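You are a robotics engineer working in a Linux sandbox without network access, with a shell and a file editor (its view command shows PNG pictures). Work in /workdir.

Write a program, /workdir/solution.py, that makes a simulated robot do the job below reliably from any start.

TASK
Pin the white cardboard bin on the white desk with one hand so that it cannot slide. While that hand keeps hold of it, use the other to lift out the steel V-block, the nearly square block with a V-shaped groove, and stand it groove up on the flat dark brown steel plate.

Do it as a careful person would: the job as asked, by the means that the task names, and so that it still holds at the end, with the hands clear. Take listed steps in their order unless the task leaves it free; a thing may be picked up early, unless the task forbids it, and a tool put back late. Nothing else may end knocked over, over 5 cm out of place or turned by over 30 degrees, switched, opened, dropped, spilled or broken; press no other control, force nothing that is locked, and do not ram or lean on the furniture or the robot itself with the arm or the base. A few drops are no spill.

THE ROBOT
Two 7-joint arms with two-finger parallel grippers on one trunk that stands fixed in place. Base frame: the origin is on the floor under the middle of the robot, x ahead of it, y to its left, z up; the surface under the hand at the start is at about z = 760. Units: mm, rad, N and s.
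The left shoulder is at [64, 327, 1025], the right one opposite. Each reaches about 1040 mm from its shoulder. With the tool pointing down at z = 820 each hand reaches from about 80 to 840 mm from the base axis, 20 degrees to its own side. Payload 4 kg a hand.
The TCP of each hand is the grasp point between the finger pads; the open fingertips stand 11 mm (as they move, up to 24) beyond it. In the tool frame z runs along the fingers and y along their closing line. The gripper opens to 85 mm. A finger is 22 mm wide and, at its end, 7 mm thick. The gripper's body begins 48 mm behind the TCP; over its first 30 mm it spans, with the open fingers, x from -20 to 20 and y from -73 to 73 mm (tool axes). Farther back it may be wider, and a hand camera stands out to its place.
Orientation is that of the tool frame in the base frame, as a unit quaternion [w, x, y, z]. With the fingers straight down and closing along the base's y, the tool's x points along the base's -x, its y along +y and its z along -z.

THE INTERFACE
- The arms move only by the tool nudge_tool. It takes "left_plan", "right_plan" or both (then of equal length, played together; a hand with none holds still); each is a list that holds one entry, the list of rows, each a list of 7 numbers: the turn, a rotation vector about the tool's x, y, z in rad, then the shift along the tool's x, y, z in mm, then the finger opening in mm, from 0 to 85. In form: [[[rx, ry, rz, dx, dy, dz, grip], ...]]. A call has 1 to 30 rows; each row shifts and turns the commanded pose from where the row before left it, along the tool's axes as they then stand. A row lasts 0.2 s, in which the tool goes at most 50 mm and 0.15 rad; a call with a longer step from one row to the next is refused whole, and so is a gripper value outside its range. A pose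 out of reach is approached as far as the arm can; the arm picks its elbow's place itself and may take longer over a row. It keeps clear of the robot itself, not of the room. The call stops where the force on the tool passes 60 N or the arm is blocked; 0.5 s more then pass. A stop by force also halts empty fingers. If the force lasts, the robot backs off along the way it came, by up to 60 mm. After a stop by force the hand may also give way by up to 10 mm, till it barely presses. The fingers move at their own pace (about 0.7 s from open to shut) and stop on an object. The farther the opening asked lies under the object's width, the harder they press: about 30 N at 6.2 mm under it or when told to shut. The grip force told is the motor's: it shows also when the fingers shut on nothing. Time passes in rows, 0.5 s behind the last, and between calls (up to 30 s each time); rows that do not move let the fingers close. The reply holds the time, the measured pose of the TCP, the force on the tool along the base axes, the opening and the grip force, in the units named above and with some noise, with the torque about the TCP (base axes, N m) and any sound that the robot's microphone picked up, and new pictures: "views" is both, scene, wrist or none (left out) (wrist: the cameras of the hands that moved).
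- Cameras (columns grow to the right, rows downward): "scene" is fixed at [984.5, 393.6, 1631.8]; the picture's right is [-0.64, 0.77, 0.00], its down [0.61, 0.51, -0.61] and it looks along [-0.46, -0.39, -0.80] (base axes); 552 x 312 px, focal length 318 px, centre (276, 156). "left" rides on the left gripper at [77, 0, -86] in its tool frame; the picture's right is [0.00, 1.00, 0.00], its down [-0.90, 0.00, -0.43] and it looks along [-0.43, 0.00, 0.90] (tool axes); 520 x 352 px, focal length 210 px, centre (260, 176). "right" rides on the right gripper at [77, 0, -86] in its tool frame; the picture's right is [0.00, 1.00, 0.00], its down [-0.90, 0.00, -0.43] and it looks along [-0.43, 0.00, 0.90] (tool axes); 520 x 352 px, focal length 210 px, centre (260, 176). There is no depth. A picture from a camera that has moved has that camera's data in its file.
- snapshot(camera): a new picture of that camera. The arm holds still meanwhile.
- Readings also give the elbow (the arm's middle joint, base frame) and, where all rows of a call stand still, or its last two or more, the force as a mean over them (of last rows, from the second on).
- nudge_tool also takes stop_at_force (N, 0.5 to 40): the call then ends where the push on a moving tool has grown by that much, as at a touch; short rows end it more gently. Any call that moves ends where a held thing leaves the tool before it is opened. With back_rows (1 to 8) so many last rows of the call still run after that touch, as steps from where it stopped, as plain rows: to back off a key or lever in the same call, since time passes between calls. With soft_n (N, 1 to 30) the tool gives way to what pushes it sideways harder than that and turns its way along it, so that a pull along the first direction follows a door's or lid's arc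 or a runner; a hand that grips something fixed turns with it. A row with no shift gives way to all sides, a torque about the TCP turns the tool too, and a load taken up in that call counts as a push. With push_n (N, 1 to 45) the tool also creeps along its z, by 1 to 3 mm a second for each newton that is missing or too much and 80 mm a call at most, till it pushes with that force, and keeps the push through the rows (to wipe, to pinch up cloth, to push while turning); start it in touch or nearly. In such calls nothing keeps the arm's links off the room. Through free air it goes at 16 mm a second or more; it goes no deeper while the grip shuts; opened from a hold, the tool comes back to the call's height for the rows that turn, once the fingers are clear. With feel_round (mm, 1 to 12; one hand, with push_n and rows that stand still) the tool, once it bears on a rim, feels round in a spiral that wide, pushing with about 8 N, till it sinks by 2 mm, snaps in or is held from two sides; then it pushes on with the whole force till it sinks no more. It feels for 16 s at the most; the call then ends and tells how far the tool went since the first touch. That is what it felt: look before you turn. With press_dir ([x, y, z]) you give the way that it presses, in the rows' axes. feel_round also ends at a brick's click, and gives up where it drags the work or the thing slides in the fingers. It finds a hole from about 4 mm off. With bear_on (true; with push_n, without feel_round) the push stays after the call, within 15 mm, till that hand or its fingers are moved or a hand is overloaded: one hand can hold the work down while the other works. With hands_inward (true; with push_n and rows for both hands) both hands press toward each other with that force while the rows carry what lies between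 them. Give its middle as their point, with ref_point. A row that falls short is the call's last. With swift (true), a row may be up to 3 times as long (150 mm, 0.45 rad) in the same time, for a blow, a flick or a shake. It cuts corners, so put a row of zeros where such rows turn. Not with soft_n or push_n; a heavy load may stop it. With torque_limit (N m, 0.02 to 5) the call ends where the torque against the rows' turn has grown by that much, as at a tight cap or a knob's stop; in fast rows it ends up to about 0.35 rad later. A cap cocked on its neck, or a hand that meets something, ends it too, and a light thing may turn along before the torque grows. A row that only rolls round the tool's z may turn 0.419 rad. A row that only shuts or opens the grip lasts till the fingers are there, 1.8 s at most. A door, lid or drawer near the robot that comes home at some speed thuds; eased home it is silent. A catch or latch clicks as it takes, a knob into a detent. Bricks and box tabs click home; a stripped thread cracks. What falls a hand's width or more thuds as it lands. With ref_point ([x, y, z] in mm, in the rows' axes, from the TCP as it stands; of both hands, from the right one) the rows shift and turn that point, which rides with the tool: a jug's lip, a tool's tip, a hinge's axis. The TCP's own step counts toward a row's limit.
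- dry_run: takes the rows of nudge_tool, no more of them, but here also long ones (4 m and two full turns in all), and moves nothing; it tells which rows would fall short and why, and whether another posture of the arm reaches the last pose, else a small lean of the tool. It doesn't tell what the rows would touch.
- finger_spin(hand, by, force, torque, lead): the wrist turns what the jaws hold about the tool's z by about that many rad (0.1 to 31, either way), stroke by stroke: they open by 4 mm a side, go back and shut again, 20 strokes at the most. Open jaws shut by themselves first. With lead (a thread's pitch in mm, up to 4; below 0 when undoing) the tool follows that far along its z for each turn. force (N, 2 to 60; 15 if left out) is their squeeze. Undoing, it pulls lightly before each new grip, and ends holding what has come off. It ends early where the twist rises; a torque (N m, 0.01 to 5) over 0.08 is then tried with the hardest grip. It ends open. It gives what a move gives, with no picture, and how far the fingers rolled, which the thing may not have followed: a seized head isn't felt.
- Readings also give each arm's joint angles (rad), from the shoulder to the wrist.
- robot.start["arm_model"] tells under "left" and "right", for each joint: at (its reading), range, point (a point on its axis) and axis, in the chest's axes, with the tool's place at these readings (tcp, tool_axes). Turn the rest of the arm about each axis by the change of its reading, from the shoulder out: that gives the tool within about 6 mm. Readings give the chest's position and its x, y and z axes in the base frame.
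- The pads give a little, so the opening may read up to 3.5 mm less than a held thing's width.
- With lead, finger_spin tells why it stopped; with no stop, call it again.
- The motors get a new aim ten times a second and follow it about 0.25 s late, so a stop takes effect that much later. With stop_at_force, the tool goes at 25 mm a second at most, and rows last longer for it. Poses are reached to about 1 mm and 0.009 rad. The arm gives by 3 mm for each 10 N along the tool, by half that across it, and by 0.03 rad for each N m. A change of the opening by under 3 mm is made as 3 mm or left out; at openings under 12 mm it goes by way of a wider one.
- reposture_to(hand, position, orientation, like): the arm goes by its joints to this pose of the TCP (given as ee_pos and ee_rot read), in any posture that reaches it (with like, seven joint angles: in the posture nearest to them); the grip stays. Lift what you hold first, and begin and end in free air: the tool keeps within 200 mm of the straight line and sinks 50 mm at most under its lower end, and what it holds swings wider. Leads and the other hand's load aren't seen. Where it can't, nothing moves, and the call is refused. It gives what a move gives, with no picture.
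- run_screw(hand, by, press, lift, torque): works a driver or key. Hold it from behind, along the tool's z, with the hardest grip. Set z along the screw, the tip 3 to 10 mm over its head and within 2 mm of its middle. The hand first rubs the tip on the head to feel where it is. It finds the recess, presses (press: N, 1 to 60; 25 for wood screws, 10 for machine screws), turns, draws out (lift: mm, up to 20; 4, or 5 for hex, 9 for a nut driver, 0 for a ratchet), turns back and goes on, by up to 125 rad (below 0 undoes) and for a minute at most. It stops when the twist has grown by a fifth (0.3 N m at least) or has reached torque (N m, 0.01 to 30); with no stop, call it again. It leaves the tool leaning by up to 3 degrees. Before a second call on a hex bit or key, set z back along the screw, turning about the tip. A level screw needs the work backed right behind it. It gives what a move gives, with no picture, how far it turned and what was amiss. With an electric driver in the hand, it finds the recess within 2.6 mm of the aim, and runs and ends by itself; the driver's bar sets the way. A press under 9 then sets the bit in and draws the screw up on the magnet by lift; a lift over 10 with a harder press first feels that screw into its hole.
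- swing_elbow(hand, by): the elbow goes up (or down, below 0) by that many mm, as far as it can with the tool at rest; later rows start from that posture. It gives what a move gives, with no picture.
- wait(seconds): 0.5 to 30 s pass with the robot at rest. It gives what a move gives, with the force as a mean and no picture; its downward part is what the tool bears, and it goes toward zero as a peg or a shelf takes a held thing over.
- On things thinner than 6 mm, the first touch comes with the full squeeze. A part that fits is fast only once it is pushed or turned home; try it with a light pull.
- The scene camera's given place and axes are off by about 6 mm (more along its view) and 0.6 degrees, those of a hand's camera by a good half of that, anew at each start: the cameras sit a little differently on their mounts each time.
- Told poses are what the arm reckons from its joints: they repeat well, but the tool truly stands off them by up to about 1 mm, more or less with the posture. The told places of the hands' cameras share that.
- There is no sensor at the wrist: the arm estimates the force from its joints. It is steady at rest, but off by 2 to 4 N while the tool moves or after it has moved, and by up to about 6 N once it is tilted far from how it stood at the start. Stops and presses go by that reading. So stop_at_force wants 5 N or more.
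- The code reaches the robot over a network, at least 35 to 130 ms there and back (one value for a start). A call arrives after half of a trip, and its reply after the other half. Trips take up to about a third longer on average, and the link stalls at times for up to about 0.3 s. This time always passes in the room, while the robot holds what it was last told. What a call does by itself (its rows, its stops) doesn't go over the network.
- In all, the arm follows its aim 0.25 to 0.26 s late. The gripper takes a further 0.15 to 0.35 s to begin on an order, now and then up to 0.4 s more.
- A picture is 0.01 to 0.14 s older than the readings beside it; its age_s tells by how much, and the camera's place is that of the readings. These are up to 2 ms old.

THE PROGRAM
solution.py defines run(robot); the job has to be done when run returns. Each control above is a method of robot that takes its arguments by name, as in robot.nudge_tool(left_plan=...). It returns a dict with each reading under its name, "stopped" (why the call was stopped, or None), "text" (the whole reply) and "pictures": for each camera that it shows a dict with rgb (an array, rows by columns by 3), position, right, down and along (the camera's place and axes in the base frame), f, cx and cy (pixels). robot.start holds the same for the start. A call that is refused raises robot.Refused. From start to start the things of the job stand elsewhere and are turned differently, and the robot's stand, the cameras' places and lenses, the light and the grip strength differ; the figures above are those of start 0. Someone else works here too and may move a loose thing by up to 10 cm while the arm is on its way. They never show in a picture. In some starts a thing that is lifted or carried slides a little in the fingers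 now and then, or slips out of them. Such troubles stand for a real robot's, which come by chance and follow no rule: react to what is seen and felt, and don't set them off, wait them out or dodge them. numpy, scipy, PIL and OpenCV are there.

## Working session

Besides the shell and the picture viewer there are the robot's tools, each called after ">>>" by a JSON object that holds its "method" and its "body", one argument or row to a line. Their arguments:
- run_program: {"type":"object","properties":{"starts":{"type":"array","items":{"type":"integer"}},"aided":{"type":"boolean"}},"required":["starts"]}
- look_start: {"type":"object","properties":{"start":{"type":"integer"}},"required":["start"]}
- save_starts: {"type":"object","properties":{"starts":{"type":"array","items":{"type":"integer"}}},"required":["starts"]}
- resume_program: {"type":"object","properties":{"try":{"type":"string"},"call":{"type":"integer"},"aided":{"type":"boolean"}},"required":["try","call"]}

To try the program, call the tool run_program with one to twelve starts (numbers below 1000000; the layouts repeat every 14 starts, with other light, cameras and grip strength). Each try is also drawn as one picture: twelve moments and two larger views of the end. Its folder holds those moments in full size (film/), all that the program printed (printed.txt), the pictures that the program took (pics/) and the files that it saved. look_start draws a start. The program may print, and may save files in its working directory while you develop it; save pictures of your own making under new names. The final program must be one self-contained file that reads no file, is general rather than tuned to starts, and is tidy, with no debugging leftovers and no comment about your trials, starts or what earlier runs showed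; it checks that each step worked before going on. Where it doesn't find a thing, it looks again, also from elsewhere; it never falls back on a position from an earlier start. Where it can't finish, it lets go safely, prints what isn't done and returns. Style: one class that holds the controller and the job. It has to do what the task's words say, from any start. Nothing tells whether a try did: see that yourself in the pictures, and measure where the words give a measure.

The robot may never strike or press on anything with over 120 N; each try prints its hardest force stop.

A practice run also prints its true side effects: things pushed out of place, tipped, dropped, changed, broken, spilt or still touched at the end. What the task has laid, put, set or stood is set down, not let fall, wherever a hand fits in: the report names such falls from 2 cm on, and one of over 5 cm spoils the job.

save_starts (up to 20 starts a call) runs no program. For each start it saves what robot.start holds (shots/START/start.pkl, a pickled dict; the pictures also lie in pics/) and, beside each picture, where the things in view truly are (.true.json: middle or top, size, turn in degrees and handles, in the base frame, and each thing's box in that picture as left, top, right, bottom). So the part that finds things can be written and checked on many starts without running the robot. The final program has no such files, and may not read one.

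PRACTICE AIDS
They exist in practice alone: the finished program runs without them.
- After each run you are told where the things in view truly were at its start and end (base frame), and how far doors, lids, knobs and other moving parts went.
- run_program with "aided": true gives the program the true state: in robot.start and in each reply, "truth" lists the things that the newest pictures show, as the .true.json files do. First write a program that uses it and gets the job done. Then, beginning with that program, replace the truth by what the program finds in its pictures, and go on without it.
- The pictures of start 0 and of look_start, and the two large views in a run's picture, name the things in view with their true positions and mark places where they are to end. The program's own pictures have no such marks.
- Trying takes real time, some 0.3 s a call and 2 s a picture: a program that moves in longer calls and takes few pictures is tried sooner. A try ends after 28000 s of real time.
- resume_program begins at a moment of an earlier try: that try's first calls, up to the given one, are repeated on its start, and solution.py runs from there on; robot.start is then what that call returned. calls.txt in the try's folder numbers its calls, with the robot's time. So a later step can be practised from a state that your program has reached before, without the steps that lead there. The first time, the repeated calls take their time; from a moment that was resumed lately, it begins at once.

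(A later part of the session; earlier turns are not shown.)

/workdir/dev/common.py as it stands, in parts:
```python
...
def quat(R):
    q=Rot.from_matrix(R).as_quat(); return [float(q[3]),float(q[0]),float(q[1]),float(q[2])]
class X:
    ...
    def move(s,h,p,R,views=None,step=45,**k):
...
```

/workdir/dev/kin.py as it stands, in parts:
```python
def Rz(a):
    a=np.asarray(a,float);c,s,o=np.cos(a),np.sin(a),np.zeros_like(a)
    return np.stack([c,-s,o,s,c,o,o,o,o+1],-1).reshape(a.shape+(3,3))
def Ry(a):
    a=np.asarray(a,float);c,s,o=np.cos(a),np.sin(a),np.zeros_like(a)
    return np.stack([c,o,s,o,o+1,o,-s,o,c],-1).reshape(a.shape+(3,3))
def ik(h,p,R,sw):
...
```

View /workdir/v/a.png

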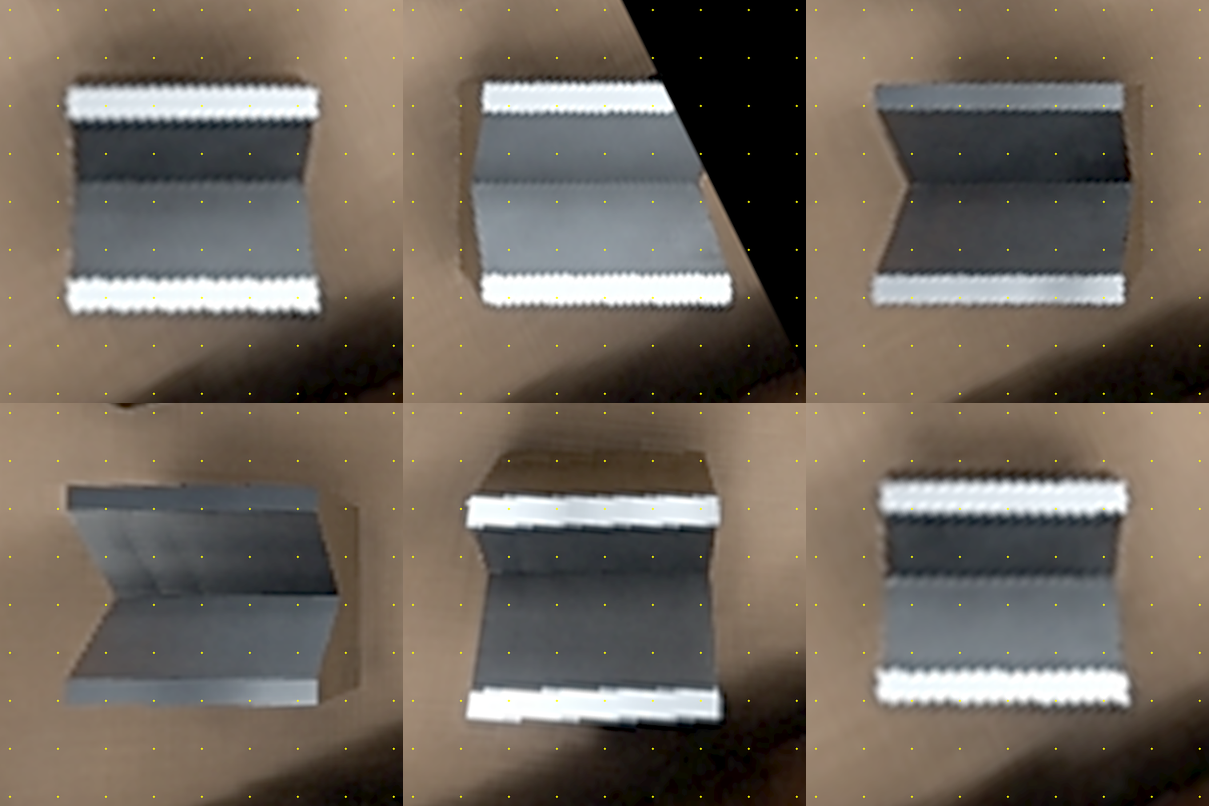

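```bash
cd /workdir; cat > dev/layouts.py <<'EOF'
import json,glob,numpy as np
def truth(s):
    T={}
    for f in glob.glob(f'/workdir/shots/{s}/pics/*.true.json'):
        for t in json.load(open(f))['things']: T[t['name']]=t
    g=lambda n:np.array([*T[n]['centre'][:2],np.radians(T[n]['yaw'])])
    return g('lot bin'),g('vee block'),g('steel plate')
PARTS=[(-76,-87.5,65,78,32,36),(-76.5,67,256,78,32,36),(-9.5,-103,97.5,100,32,16),(66,84,106.5,100,32,16)]
def part_points(b):
    out=[]
    for x,y,a,l,w,h in PARTS:
        u,v=np.meshgrid(np.linspace(-l/2,l/2,14),np.linspace(-w/2,w/2,5));a=np.radians(a)
        X=x+u*np.cos(a)-v*np.sin(a);Y=y+u*np.sin(a)+v*np.cos(a)
        out.append(np.c_[b[0]+(X*np.cos(b[2])-Y*np.sin(b[2])).ravel(),b[1]+(X*np.sin(b[2])+Y*np.cos(b[2])).ravel(),np.full(X.size,763+h)])
    return np.vstack(out)
EOF
cat > dev/feas.py <<'EOF'
import sys;sys.path.insert(0,'/workdir/dev')
import numpy as np
from layouts import *
exec(open('/workdir/dev/kin.py').read())
np.set_printoptions(precision=1,suppress=True,linewidth=200)
DOWN=np.diag([-1.,1,-1])
def frame(yaw,tilt): return Rz(yaw)@Ry(-np.asarray(tilt))@DOWN   # tilt>0: fingers point along yaw, camera below
def boxes(op):
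    y=op/2;th=np.arccos((y-5.7)/57.5);dz=57.5*np.sin(th)-44;a=th-.871-.119
    ny,nz=30.6+31.7*np.cos(a),-83.5+31.7*np.sin(a);fy,fz=y+25.7,-40+dz
    B=[(-11,11,y,y+8,-27+dz,11+dz),(-19,19,y+1,y+14,-42+dz,-26+dz),(-14,14,y+8,fy+6,-47+dz,-30+dz)]
    for k in (0.15,.5,.85):
        cy,cz=ny+(fy-ny)*k,nz+(fz-nz)*k;B.append((-8,8,cy-7-abs(fy-ny)/7,cy+7+abs(fy-ny)/7,cz-13,cz+13))
    B+=[(-20,20,0,max(y,26),-70,-46),(-20,20,0,44,-100,-68),(-38,38,0,22,-310,-100),(-24,24,0,38,-310,-100),(-58,-30,0,19,-124,-83),(65,103,0,16,-118,-83),(30,89,0,47,-168,-143)]
    return np.array(B)
def gap(p,R,op,pts):
    B=boxes(op);c=(B[:,::2]+B[:,1::2])/2;h=(B[:,1::2]-B[:,::2])/2
    q=(pts-p)@R;q=q[(q[:,2]>-330)&(q[:,2]<60)&(abs(q[:,1])<110)&(abs(q[:,0]-20)<120)];q[:,1]=abs(q[:,1])
    if not len(q): return 35
    d=abs(q[:,None]-c)-h
    return min(35,(np.linalg.norm(np.maximum(d,0),axis=2)+np.minimum(d.max(2),0)).min())
def lowest(R,op):
    B=boxes(op);c=(B[:,::2]+B[:,1::2])/2;h=(B[:,1::2]-B[:,::2])/2
    return (c@(R[2]*[1,0,1])-c[:,1]*abs(R[2,1])-h@abs(R[2])).min()
def top(y): return np.interp(y,[-182,-87],[46,90])
def walls(b):
    W=[];y=np.arange(-181,182,4.);x=np.arange(-120,121,4.)
    for f in(1,.75,.5,.25):
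        W+=[np.c_[0*y+s*120,y,top(y)*f] for s in(1,-1)]+[np.c_[x,0*x+181,0*x+90*f],np.c_[x,0*x-179,0*x+45*f]]
    return np.vstack(W)@Rz(b[2]).T+[b[0],b[1],760]
HS=np.array([(0,0,0,26),(0,35,-30,30),(0,-35,-30,30),(0,42,-72,30),(0,-42,-72,30),(0,0,-110,45),(-42,0,-103,28),(84,0,-100,24),(62,24,-155,30),(62,-24,-155,30),(0,0,-160,42),(0,0,-210,42),(0,0,-260,46),(0,0,-309.5,56)])
RAD=np.r_[HS[:,3],[52,50,50,52,58,68],[56,46,44,46]]
def arm(h,p,R,sw):
    sg=1 if h=='left' else -1
    S=np.array([60,330*sg,1025.]);W=p-309.5*R[:,2];d=W-S;L=np.linalg.norm(d);u=d/L
    if L>728 or L<270: return None
    q,_=ik(h,p,R,sw)
    if abs(q[1])>2.12 or q[5]>1.97 or abs(q[6])>3.0: return None
    up=np.array([0,0,1.])-u*u[2];up/=np.linalg.norm(up);side=np.cross(up,u)*sg
    a=(420.8**2-314.3**2+L*L)/(2*L);hh=np.sqrt(max(420.8**2-a*a,1))
    E=S+u*a+hh*(np.cos(sw)*up+np.sin(sw)*side)
    if E[2]<880: return None
    return np.vstack([p+HS[:,:3]@R.T,S+np.linspace(.3,1,6)[:,None]*(E-S),E+np.linspace(.2,.8,4)[:,None]*(W-E)])
def clear(A,B):
    out=np.empty((len(A),len(B)));Bf=B.reshape(-1,3).astype('f');b2=(Bf**2).sum(1)
    for i,a in enumerate(A.astype('f')):
        d=np.sqrt(np.maximum((a**2).sum(1)[:,None]+b2-2*a@Bf.T,0))-RAD[:,None].astype('f')
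        out[i]=(d.min(0).reshape(len(B),-1)-RAD).min(1)
    return out
if __name__=='__main__':
  for s in range(14):
    b,v,pl=truth(s);W=walls(b);P=part_points(b);env=np.vstack([W,P])
    for H,O in(('right','left'),('left','right')):
        G=[]
        for k in range(4):
            for t in range(-60,41,5):
                R=frame(v[2]+k*np.pi/2,np.radians(t));op=(44 if k%2==0 else 50)+16
                best=None
                for z in(783,788):
                    p=np.array([v[0],v[1],z])-R[:,2]*9;g=gap(p,R,op,env)
                    A=arm(H,p,R,0.)
                    if A is None: A=arm(H,p,R,.4)
                    if g>4 and A is not None and p[2]+lowest(R,op)>765: G.append((k,t,z,g,A));break
        if not G: print(s,H,'no grasp');continue
        PL=[]
        sg=1 if H=='left' else -1
        for t in sorted({g[1] for g in G}):
            for o in [(0,0),(45,20),(45,-20),(-45,20),(-45,-20)]:
                for a in range(0,360,15):
                    R=frame(np.radians(a),np.radians(t));p=np.array([pl[0],pl[1],786])+Rz(pl[2])@[*o,0]-R[:,2]*9
                    A=arm(H,p,R,0.)
                    if A is not None and gap(p,R,66,W)>8: PL.append((t,o,a,A))
        gs=' '.join(f'k{k}:{min(g[1] for g in G if g[0]==k)}..{max(g[1] for g in G if g[0]==k)}' for k in sorted({g[0] for g in G}))
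        if not PL: print(s,H,gs,'no place');continue
        N=[]
        spots=[(sx*120,y,top(y),np.pi/2) for sx in(1,-1) for y in np.linspace(-140,140,9)]+[(x,y,hh,0) for y,hh in((181,90),(-179,45)) for x in np.linspace(-85,85,7)]
        for x,y,hh,a in spots:
            for fl in(0,np.pi):
                for t in range(-60,31,10):
                    R=frame(b[2]+a+fl,np.radians(t));p=Rz(b[2])@[x,y,hh]+[b[0],b[1],760]
                    As=[(sw,arm(O,p,R,sw)) for sw in(0,.8,1.6,2.2)]
                    if all(A is None for _,A in As): continue
                    if gap(p,R,26,env)<3: continue
                    N+=[((round(x),round(y)),t,sw,A) for sw,A in As if A is not None]
        if not N: print(s,H,gs,'no pin');continue
        NA=np.array([n[-1] for n in N]);cg=clear(np.array([g[-1] for g in G]),NA);cp=clear(np.array([g[-1] for g in PL]),NA)
        best=(-999,)
        for i,g in enumerate(G):
            js=[j for j,p in enumerate(PL) if p[0]==g[1]]
            if not js: continue
            m=np.minimum(cg[i],cp[js]);j,n=np.unravel_index(m.argmax(),m.shape)
            if m[j,n]>best[0]: best=(round(m[j,n]),g[:3],round(g[3]),PL[js[j]][1:3],N[n][:3])
        print(s,H,gs,'BEST',best)
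EOF
time python3 dev/feas.py
```

```text
0 right k2:-60..-45 BEST (76, (2, -45, 783), 10, ((0, 0), 0), ((120, 140), -60, 0.8))
0 left k0:15..40 k1:-20..-20 k2:-60..-15 k3:20..20 BEST (158, (3, 20, 783), 6, ((45, 20), 330), ((-85, 181), -40, 1.6))
1 right k1:10..35 k3:-50..-10 BEST (165, (3, -10, 783), 33, ((0, 0), 15), ((-120, 140), -60, 0))
1 left k0:15..40 k1:10..35 k2:-60..-15 k3:-50..-10 BEST (88, (2, -55, 783), 4, ((-45, -20), 180), ((-120, -140), -20, 0))
2 right no grasp
2 left k0:10..40 k2:-60..-10 BEST (37, (2, -35, 783), 13, ((45, -20), 150), ((-28, 181), -60, 2.2))
3 right no grasp
3 left k0:10..10 k1:-20..25 k2:-10..-10 k3:-25..20 no place
4 right k2:-60..-60 BEST (74, (2, -60, 788), 6, ((0, 0), 105), ((-120, -140), -20, 0))
4 left k0:5..40 k1:-20..15 k2:-60..-5 k3:-15..20 BEST (98, (3, -15, 783), 33, ((45, -20), 135), ((-120, 105), -60, 1.6))
5 right no grasp
5 left k0:10..35 k1:-20..35 k2:-35..-10 k3:-50..20 BEST (60, (2, -35, 783), 13, ((45, 20), 105), ((120, -140), -60, 0))
6 right k2:-60..-50 BEST (69, (2, -50, 783), 7, ((0, 0), 135), ((85, 181), -50, 0))
6 left k0:35..40 k2:-60..-35 BEST (24, (2, -35, 783), 13, ((-45, 20), 165), ((-120, 105), 20, 0))
7 right k3:-50..-45 BEST (39, (3, -50, 783), 4, ((0, 0), 105), ((-120, 70), -30, 0))
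7 left k1:35..35 k3:-50..-30 BEST (20, (3, -50, 783), 4, ((-45, 20), 150), ((120, -140), -40, 0))
8 right k3:-50..-40 BEST (160, (3, -40, 783), 19, ((0, 0), 105), ((-120, 140), -40, 0))
8 left k0:35..40 k1:15..35 k2:-60..-35 k3:-50..-15 BEST (91, (2, -60, 788), 6, ((0, 0), 195), ((-120, -140), -30, 0.8))
9 right no grasp
9 left k2:-60..-55 BEST (-11, (2, -55, 783), 4, ((0, 0), 180), ((-120, 140), -60, 0))
10 right k1:25..35 k3:-50..-25 BEST (162, (3, -25, 783), 27, ((0, 0), 150), ((-120, 140), -60, 0))
10 left k0:15..40 k1:10..35 k2:-60..-15 k3:-50..-10 BEST (84, (2, -60, 788), 6, ((45, 20), 195), ((-120, -140), -10, 0))
11 right k0:15..40 k2:-60..-15 BEST (88, (2, -30, 783), 12, ((0, 0), 105), ((85, 181), 30, 0))
11 left k0:10..40 k1:-20..35 k2:-60..-10 k3:-35..20 BEST (99, (1, 35, 788), 5, ((45, -20), 300), ((120, 140), -60, 0.8))
12 right k1:-20..0 k3:0..20 BEST (149, (3, 20, 783), 7, ((0, 0), 0), ((-120, 140), 10, 0.8))
12 left k0:5..35 k1:-20..35 k2:-35..-5 k3:-50..20 BEST (60, (2, -35, 783), 12, ((45, 20), 105), ((120, -140), -60, 0))
13 right k3:-50..-40 BEST (159, (3, -40, 783), 19, ((0, 0), 0), ((-120, 140), -60, 0))
13 left k0:25..40 k2:-60..-25 BEST (89, (2, -60, 788), 6, ((0, 0), 60), ((-85, -179), -30, 0))
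real	0m12.757s
user	0m18.549s
sys	0m0.084s
```

```bash
cd /workdir; cat dev/common.py dev/kin.py > solution.py; cat >> solution.py <<'EOF'
def frame(yaw,tilt): return Rz(np.radians(yaw))@Ry(-np.radians(tilt))@DOWN
def run(robot):
    x=X(robot); rec=[]
    def mv(h,p,R):
        a=x.last; b=x.move(h,p,R); rec.append((h,a[h+'_joint angles'],a[h+'_ee_pos'],a[h+'_ee_rot'],b[h+'_joint angles'],b[h+'_ee_pos'],b[h+'_ee_rot'],b['time_s']-a['time_s']))
    def rep(h,p,R,sw=0.4):
        q,L=ik(h,p,R,sw); print('like',q.round(2),L)
        try:
            x.last=robot.reposture_to(hand=h,position=list(map(float,p)),orientation=quat(R),like=q.tolist()); print(x.last['time_s'],x.last[h+'_joint angles'],x.last[h+'_ee_pos'],x.last[h+'_elbow'],x.last['stopped'])
        except robot.Refused as e: print('ref',e)
    x.move('right',[350,-450,1100],DOWN)
    h='left'
    rep(h,[650,300,1000],frame(180,-40),0.3)
    for p,y,t in [([850,250,950],175,-40),([980,230,930],175,-45),([800,260,950],200,-55),([600,150,900],165,-55),([560,50,850],150,-55),([760,-270,830],140,-55),([560,50,850],150,-55),([600,150,950],165,-30),([700,200,950],120,-20)]:
        mv(h,p,frame(y,t))
    rep(h,[650,300,1000],frame(180,-40),1.3)
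    for p,y,t in [([850,250,950],175,-40),([980,230,930],175,-45),([800,260,950],200,-55),([600,150,900],165,-55),([560,50,850],150,-55),([760,-270,830],140,-55),([560,50,850],150,-55),([600,150,950],165,-30),([700,200,950],120,-20)]:
        mv(h,p,frame(y,t))
    x.last=robot.swing_elbow(hand=h,by=-100); print(x.last['text'])
    mv(h,[700,200,950],frame(120,-20))
    mv(h,[700,200,930],frame(120,-20))
    pickle.dump(rec,open('rec.pkl','wb'))
EOF
cat > dev/nul.py <<'EOF'
import sys,pickle;sys.path.insert(0,'/workdir/dev')
from common import *
exec(open('/workdir/dev/kin.py').read())
np.set_printoptions(precision=2,suppress=True,linewidth=200)
OFF=np.array([[0,0,0],[0,5.4,0],[0,6.4,210.4],[0,-6.4,210.4],[0,-6.4,208.4],[0,-.2,105.9],[0,-.2,167.5]])
def fk(h,q):
    sg=1 if h=='left' else -1
    a=q*np.array([-sg,1,sg,1,sg,1,sg]);p=np.array([60,330*sg,1024.8]);R=np.eye(3);P=[];A=[]
    for i in range(7):
        p=p+R@(OFF[i]*[1,sg,1]);P.append(p);A.append(R[:,1] if i%2 else R[:,2]*(-sg if i==0 else sg));R=R@(Ry(a[i]) if i%2 else Rz(a[i]))
    p=p+R[:,2]*142;P=np.array(P);A=np.array(A)
    return p,R@Rz(np.pi),np.vstack([np.cross(A,p-P).T/1000,A.T]),P
def swv(h,q):
    sg=1 if h=='left' else -1
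    P=fk(h,q)[3];u=P[5]-P[0];L=np.linalg.norm(u);u/=L;up=np.array([0,0,1.])-u*u[2];up/=np.linalg.norm(up);side=np.cross(up,u)*sg;e=P[3]-P[0]
    return round(np.degrees(np.arctan2(e@side,e@up))),round(L)
Q=lambda q:Rot.from_quat([*q[1:],q[0]]).as_matrix()
if __name__=='__main__':
  for h,q0,p0,r0,q1,p1,r1,dt in pickle.load(open(sys.argv[1],'rb')):
    q=np.array(q0);p0=np.array(p0);rv=Rot.from_matrix(Q(r0).T@Q(r1)).as_rotvec()
    for f in np.r_[np.linspace(0,1,60),1,1]:
        p,R,J,_=fk(h,q);e=np.r_[(p0+f*(p1-p0)-p)/1000,Rot.from_matrix(Q(r0)@Rot.from_rotvec(rv*f).as_matrix()@R.T).as_rotvec()]
        q=q+J.T@np.linalg.solve(J@J.T+1e-6*np.eye(6),e)
    print(swv(h,np.array(q0)),'->',swv(h,np.array(q1)),'pred',swv(h,q),np.array(q1),q-q1,round(dt,1),(fk(h,np.array(q1))[0]-p1).round(1))
EOF
```

```text
(no output)
```

>>> {"method": "run_program", "body": {
  "starts": [3]
}}

```text
start 3: the program ran to its end; ended at 64 s after 24 calls; force stops 0; side effects: none; picture: runs/004_start3/film.png
truly, at the start (base frame, mm): lot bin middle [794.0, 258.0, 805.0], turned -142.0 degrees; vee block middle [713.0, 273.0, 781.0], turned 152.0 degrees; steel plate middle [772.0, -282.0, 763.0], turned 50.0 degrees; strap clamp middle [738.0, 345.0, 771.0], turned -44.0 degrees; chuck jaw middle [799.0, 374.0, 781.0], turned -77.0 degrees; shop towel middle [516.0, -366.0, 764.0], its own corners [[397.0, -284.0, 761.0], [396.0, -291.0, 762.0], [403.0, -290.0, 764.0], [408.0, -286.0, 765.0]], 27% lying open; strap clamp middle [794.0, 151.0, 771.0], turned -35.0 degrees
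truly, at the end (base frame, mm): lot bin middle [794.0, 258.0, 805.0], turned -142.0 degrees; vee block middle [713.0, 273.0, 781.0], turned 152.0 degrees; steel plate middle [772.0, -282.0, 763.0], turned 50.0 degrees; strap clamp middle [794.0, 151.0, 771.0], turned -35.0 degrees; strap clamp middle [738.0, 345.0, 771.0], turned -44.0 degrees; chuck jaw middle [896.0, 253.0, 781.0], turned 114.0 degrees; chuck jaw middle [799.0, 374.0, 781.0], turned -77.0 degrees; shop towel middle [516.0, -366.0, 764.0], its own corners [[397.0, -284.0, 761.0], [396.0, -291.0, 762.0], [403.0, -290.0, 764.0], [408.0, -286.0, 765.0]], 27% lying open
truly, parts that move: horizontal mill left mesh door turns from 0 (shut) to 110 (open) degrees: 0 at the start, 0 to 0 on the way, 0 at the end
] [0.6, -0.1, 0.4]
left err [ 0.2  0.5 -1.2] 0.007 [1.159, 0.733, 1.337, 1.859, 1.915, -0.84, -2.194] [184.0, 72.0, 1332.9] [-2.4, -0.9, -0.6]
left err [-0.1 -1.  -0.3] 0.009 [0.492, 0.901, 0.997, 1.122, 2.075, -1.417, -1.672] [358.4, 180.0, 1282.0] [-0.8, -0.3, 0.7]
like [-0.78  1.04 -1.74  1.87  1.66  1.29 -1.23] 445.87918689832657
42.0 [-0.75, 1.004, -1.649, 1.841, 1.663, 1.208, -1.243] [649.8, 300.3, 999.4] [309.0, 579.1, 1256.0] None
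left err [-0.2 -1.7 -0.2] 0.011 [-0.365, 1.253, -1.491, 1.121, 1.703, 1.108, -0.757] [428.0, 482.0, 1162.1] [-2.8, 0.3, 1.3]
left err [0.4 1.4 2.3] 0.007 [-0.054, 1.396, -1.492, 0.419, 1.67, 0.944, -0.351] [471.9, 364.0, 1104.0] [-2.9, -0.8, -0.9]
left err [ 0.   1.3 -0.9] 0.011 [-0.302, 1.199, -1.325, 1.515, 2.166, 1.37, -1.691] [429.1, 454.9, 1184.0] [-1.0, -0.2, 0.0]
left err [ 0.6 -1.2  1.1] 0.007 [-0.44, 1.192, -1.398, 2.248, 2.375, 1.293, -1.822] [407.0, 504.7, 1186.0] [-0.4, -0.4, -0.8]
left err [-1.  -0.7 -0.6] 0.002 [-0.279, 1.326, -1.306, 2.26, 2.564, 1.25, -1.787] [448.1, 452.0, 1131.9] [0.0, 0.6, 0.7]
left err [-0.3  0.1  1.3] 0.006 [0.387, 1.485, -1.213, 0.846, 2.021, 0.597, -0.96] [451.0, 180.8, 1066.8] [0.4, 1.2, 0.4]
left err [1.6 0.8 0.3] 0.007 [-0.286, 1.318, -1.297, 2.257, 2.569, 1.229, -1.787] [446.0, 454.1, 1136.1] [0.2, -0.5, 0.4]
left err [-1.3  0.2 -0.4] 0.006 [-0.445, 1.023, -1.573, 1.803, 1.52, 1.222, -1.185] [376.0, 494.0, 1248.9] [-1.7, -0.8, 0.3]
left err [-0.6 -1.  -0.5] 0.006 [-0.396, 1.274, -1.71, 1.084, 1.255, 1.496, 0.3] [424.9, 496.0, 1154.0] [-1.1, 0.6, -0.1]
time_s: 62.2
left_ee_pos: [699.5, 199.3, 949.1]
left_ee_rot: [0.088, 0.854, -0.49, 0.15]
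left_ft_force: [0.3, -0.5, -0.5]
left_torque: [-0.14, 0.11, 0.0]
left_opening: 85.1
left_finger_force: 0.0
left_joint angles: [-0.286, 1.506, -2.22, 1.093, 1.731, 1.836, 0.253]
left_elbow: [458.0, 464.2, 1056.9]
right_ee_pos: [350.0, -449.4, 1099.8]
right_ee_rot: [0.0, -0.001, 1.0, -0.001]
right_ft_force: [0.5, -0.9, -0.7]
right_torque: [0.33, 0.11, 0.04]
right_opening: 85.1
right_finger_force: 0.0
right_joint angles: [-1.609, 0.445, -1.747, 1.656, 0.438, 1.569, 2.985]
right_elbow: [40.0, -504.8, 1407.0]
chest position: [0.1, -0.0, 1025.0]
chest axes: [[1.0, 0.0, 0.0], [0.0, 1.0, 0.0], [0.0, 0.0, 1.0]]
left err [1.1 0.5 0.8] 0.006 [-0.295, 1.492, -2.194, 1.08, 1.705, 1.819, 0.269] [457.1, 466.1, 1063.0] [-1.3, -1.6, -1.2]
left err [-0.4 -0.1 -0.4] 0.01 [-0.326, 1.503, -2.115, 1.136, 1.669, 1.752, 0.244] [452.1, 479.1, 1058.9] [-1.4, -0.8, 0.8]
```

```bash
cd /workdir; python3 dev/nul.py runs/004_start3/rec.pkl; grep -E "^(like|ref|STOP|[0-9])" runs/004_start3/printed.txt
```

```text
(16, 445) -> (33, 620) pred (33, 620) [-0.2   0.93 -0.69  1.13  0.94  0.64 -0.59] [ 0.  0.  0.  0. -0. -0.  0.] 1.6 [0.5 0.8 0.9]
(33, 620) -> (45, 716) pred (45, 716) [-0.01  1.27 -0.76  0.44  0.91  0.77 -0.28] [-0.  0. -0. -0. -0.  0.  0.] 1.4 [ 0.  -0.2 -0.1]
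(45, 716) -> (-24, 535) pred (0, 535) [ 0.65  0.81  0.61  1.55  1.03  0.19 -1.7 ] [-0.34 -0.06 -0.58 -0.01  0.53  0.32 -0.28] 2.3 [0.5 0.4 0.4]
(-24, 535) -> (-51, 322) pred (-54, 322) [ 1.18  0.94  1.25  2.31  0.69 -0.93 -1.19] [ 0.02  0.04  0.05 -0.    0.03 -0.03 -0.06] 2.1 [ 0.1 -0.6  0.1]
(-51, 322) -> (-52, 319) pred (-52, 319) [ 1.24  1.08  1.13  2.32  0.58 -1.15 -1.08] [ 0.  0.  0. -0.  0. -0. -0.] 1.5 [-0.4 -0.7  0. ]
(-52, 319) -> (-42, 670) pred (-43, 670) [ 0.98  1.32  0.8   0.88  1.49 -0.4  -2.16] [ 0.    0.01  0.02 -0.   -0.01 -0.01 -0.  ] 2.7 [-0.1  0.2  0.1]
(-42, 670) -> (-52, 319) pred (-50, 319) [ 1.24  1.08  1.13  2.32  0.56 -1.13 -1.07] [-0.01 -0.02 -0.02 -0.   -0.01  0.01  0.02] 2.6 [0.1 0.3 0.4]
(-52, 319) -> (-46, 456) pred (-43, 456) [ 1.16  0.73  1.34  1.86  1.92 -0.84 -2.19] [-0.02 -0.04 -0.05  0.    0.04  0.05 -0.02] 2.2 [-0.4  0.  -0.4]
(-46, 456) -> (-44, 629) pred (-45, 629) [ 0.49  0.9   1.    1.12  2.08 -1.42 -1.67] [ 0.01  0.01  0.02  0.   -0.01 -0.01  0.  ] 1.8 [0.3 0.3 0.3]
(70, 445) -> (78, 620) pred (78, 620) [-0.36  1.25 -1.49  1.12  1.7   1.11 -0.76] [ 0. -0.  0.  0. -0. -0. -0.] 1.6 [0.  0.4 0.6]
(78, 620) -> (85, 717) pred (86, 717) [-0.05  1.4  -1.49  0.42  1.67  0.94 -0.35] [-0.    0.   -0.02  0.    0.02  0.   -0.  ] 1.3 [-0.  -0.3 -0.1]
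(85, 717) -> (67, 532) pred (64, 533) [-0.3   1.2  -1.32  1.51  2.17  1.37 -1.69] [ 0.01 -0.04  0.05  0.   -0.03 -0.04 -0.03] 2.1 [-0.4  0.5 -0.8]
(67, 532) -> (68, 323) pred (69, 323) [-0.44  1.19 -1.4   2.25  2.38  1.29 -1.82] [ 0.  0. -0. -0. -0.  0.  0.] 2.5 [ 0.3  0.9 -0.1]
(68, 323) -> (70, 320) pred (71, 320) [-0.28  1.33 -1.31  2.26  2.56  1.25 -1.79] [-0.  0.  0.  0.  0.  0. -0.] 1.2 [0.4 0.2 1. ]
(70, 320) -> (70, 668) pred (71, 668) [ 0.39  1.49 -1.21  0.85  2.02  0.6  -0.96] [-0.    0.01 -0.02  0.    0.01  0.01  0.01] 2.5 [0.8 0.3 0.8]
(70, 668) -> (70, 321) pred (69, 321) [-0.29  1.32 -1.3   2.26  2.57  1.23 -1.79] [ 0.   -0.01  0.01 -0.    0.   -0.01 -0.01] 2.6 [-0.6 -0.4 -0.1]
(70, 321) -> (69, 456) pred (65, 456) [-0.45  1.02 -1.57  1.8   1.52  1.22 -1.19] [-0.   -0.05  0.06 -0.   -0.04 -0.07  0.01] 2.5 [-0.6 -0.2  0. ]
(69, 456) -> (90, 627) pred (90, 627) [-0.4   1.27 -1.71  1.08  1.25  1.5   0.3 ] [-0.   -0.    0.01  0.   -0.01 -0.01  0.  ] 2.1 [-0.2  0.4 -0.4]
(123, 627) -> (121, 629) pred (123, 630) [-0.29  1.49 -2.19  1.08  1.71  1.82  0.27] [ 0.01  0.01 -0.03 -0.    0.03  0.02  0.  ] 0.8 [-0.1  0.6 -0.3]
(121, 629) -> (117, 618) pred (121, 618) [-0.33  1.5  -2.12  1.14  1.67  1.75  0.24] [ 0.02  0.03 -0.06 -0.    0.06  0.04  0.01] 1.0 [ 0.  -0.4 -0.1]
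like [-0.45  0.41 -0.71  1.87  1.    0.41 -0.96] 445.87918689832657
15.4 [-0.38, 0.408, -0.62, 1.852, 0.962, 0.38, -0.925] [650.5, 300.1, 999.7] [210.0, 397.0, 1411.9] None
like [-0.78  1.04 -1.74  1.87  1.66  1.29 -1.23] 445.87918689832657
42.0 [-0.75, 1.004, -1.649, 1.841, 1.663, 1.208, -1.243] [649.8, 300.3, 999.4] [309.0, 579.1, 1256.0] None
```

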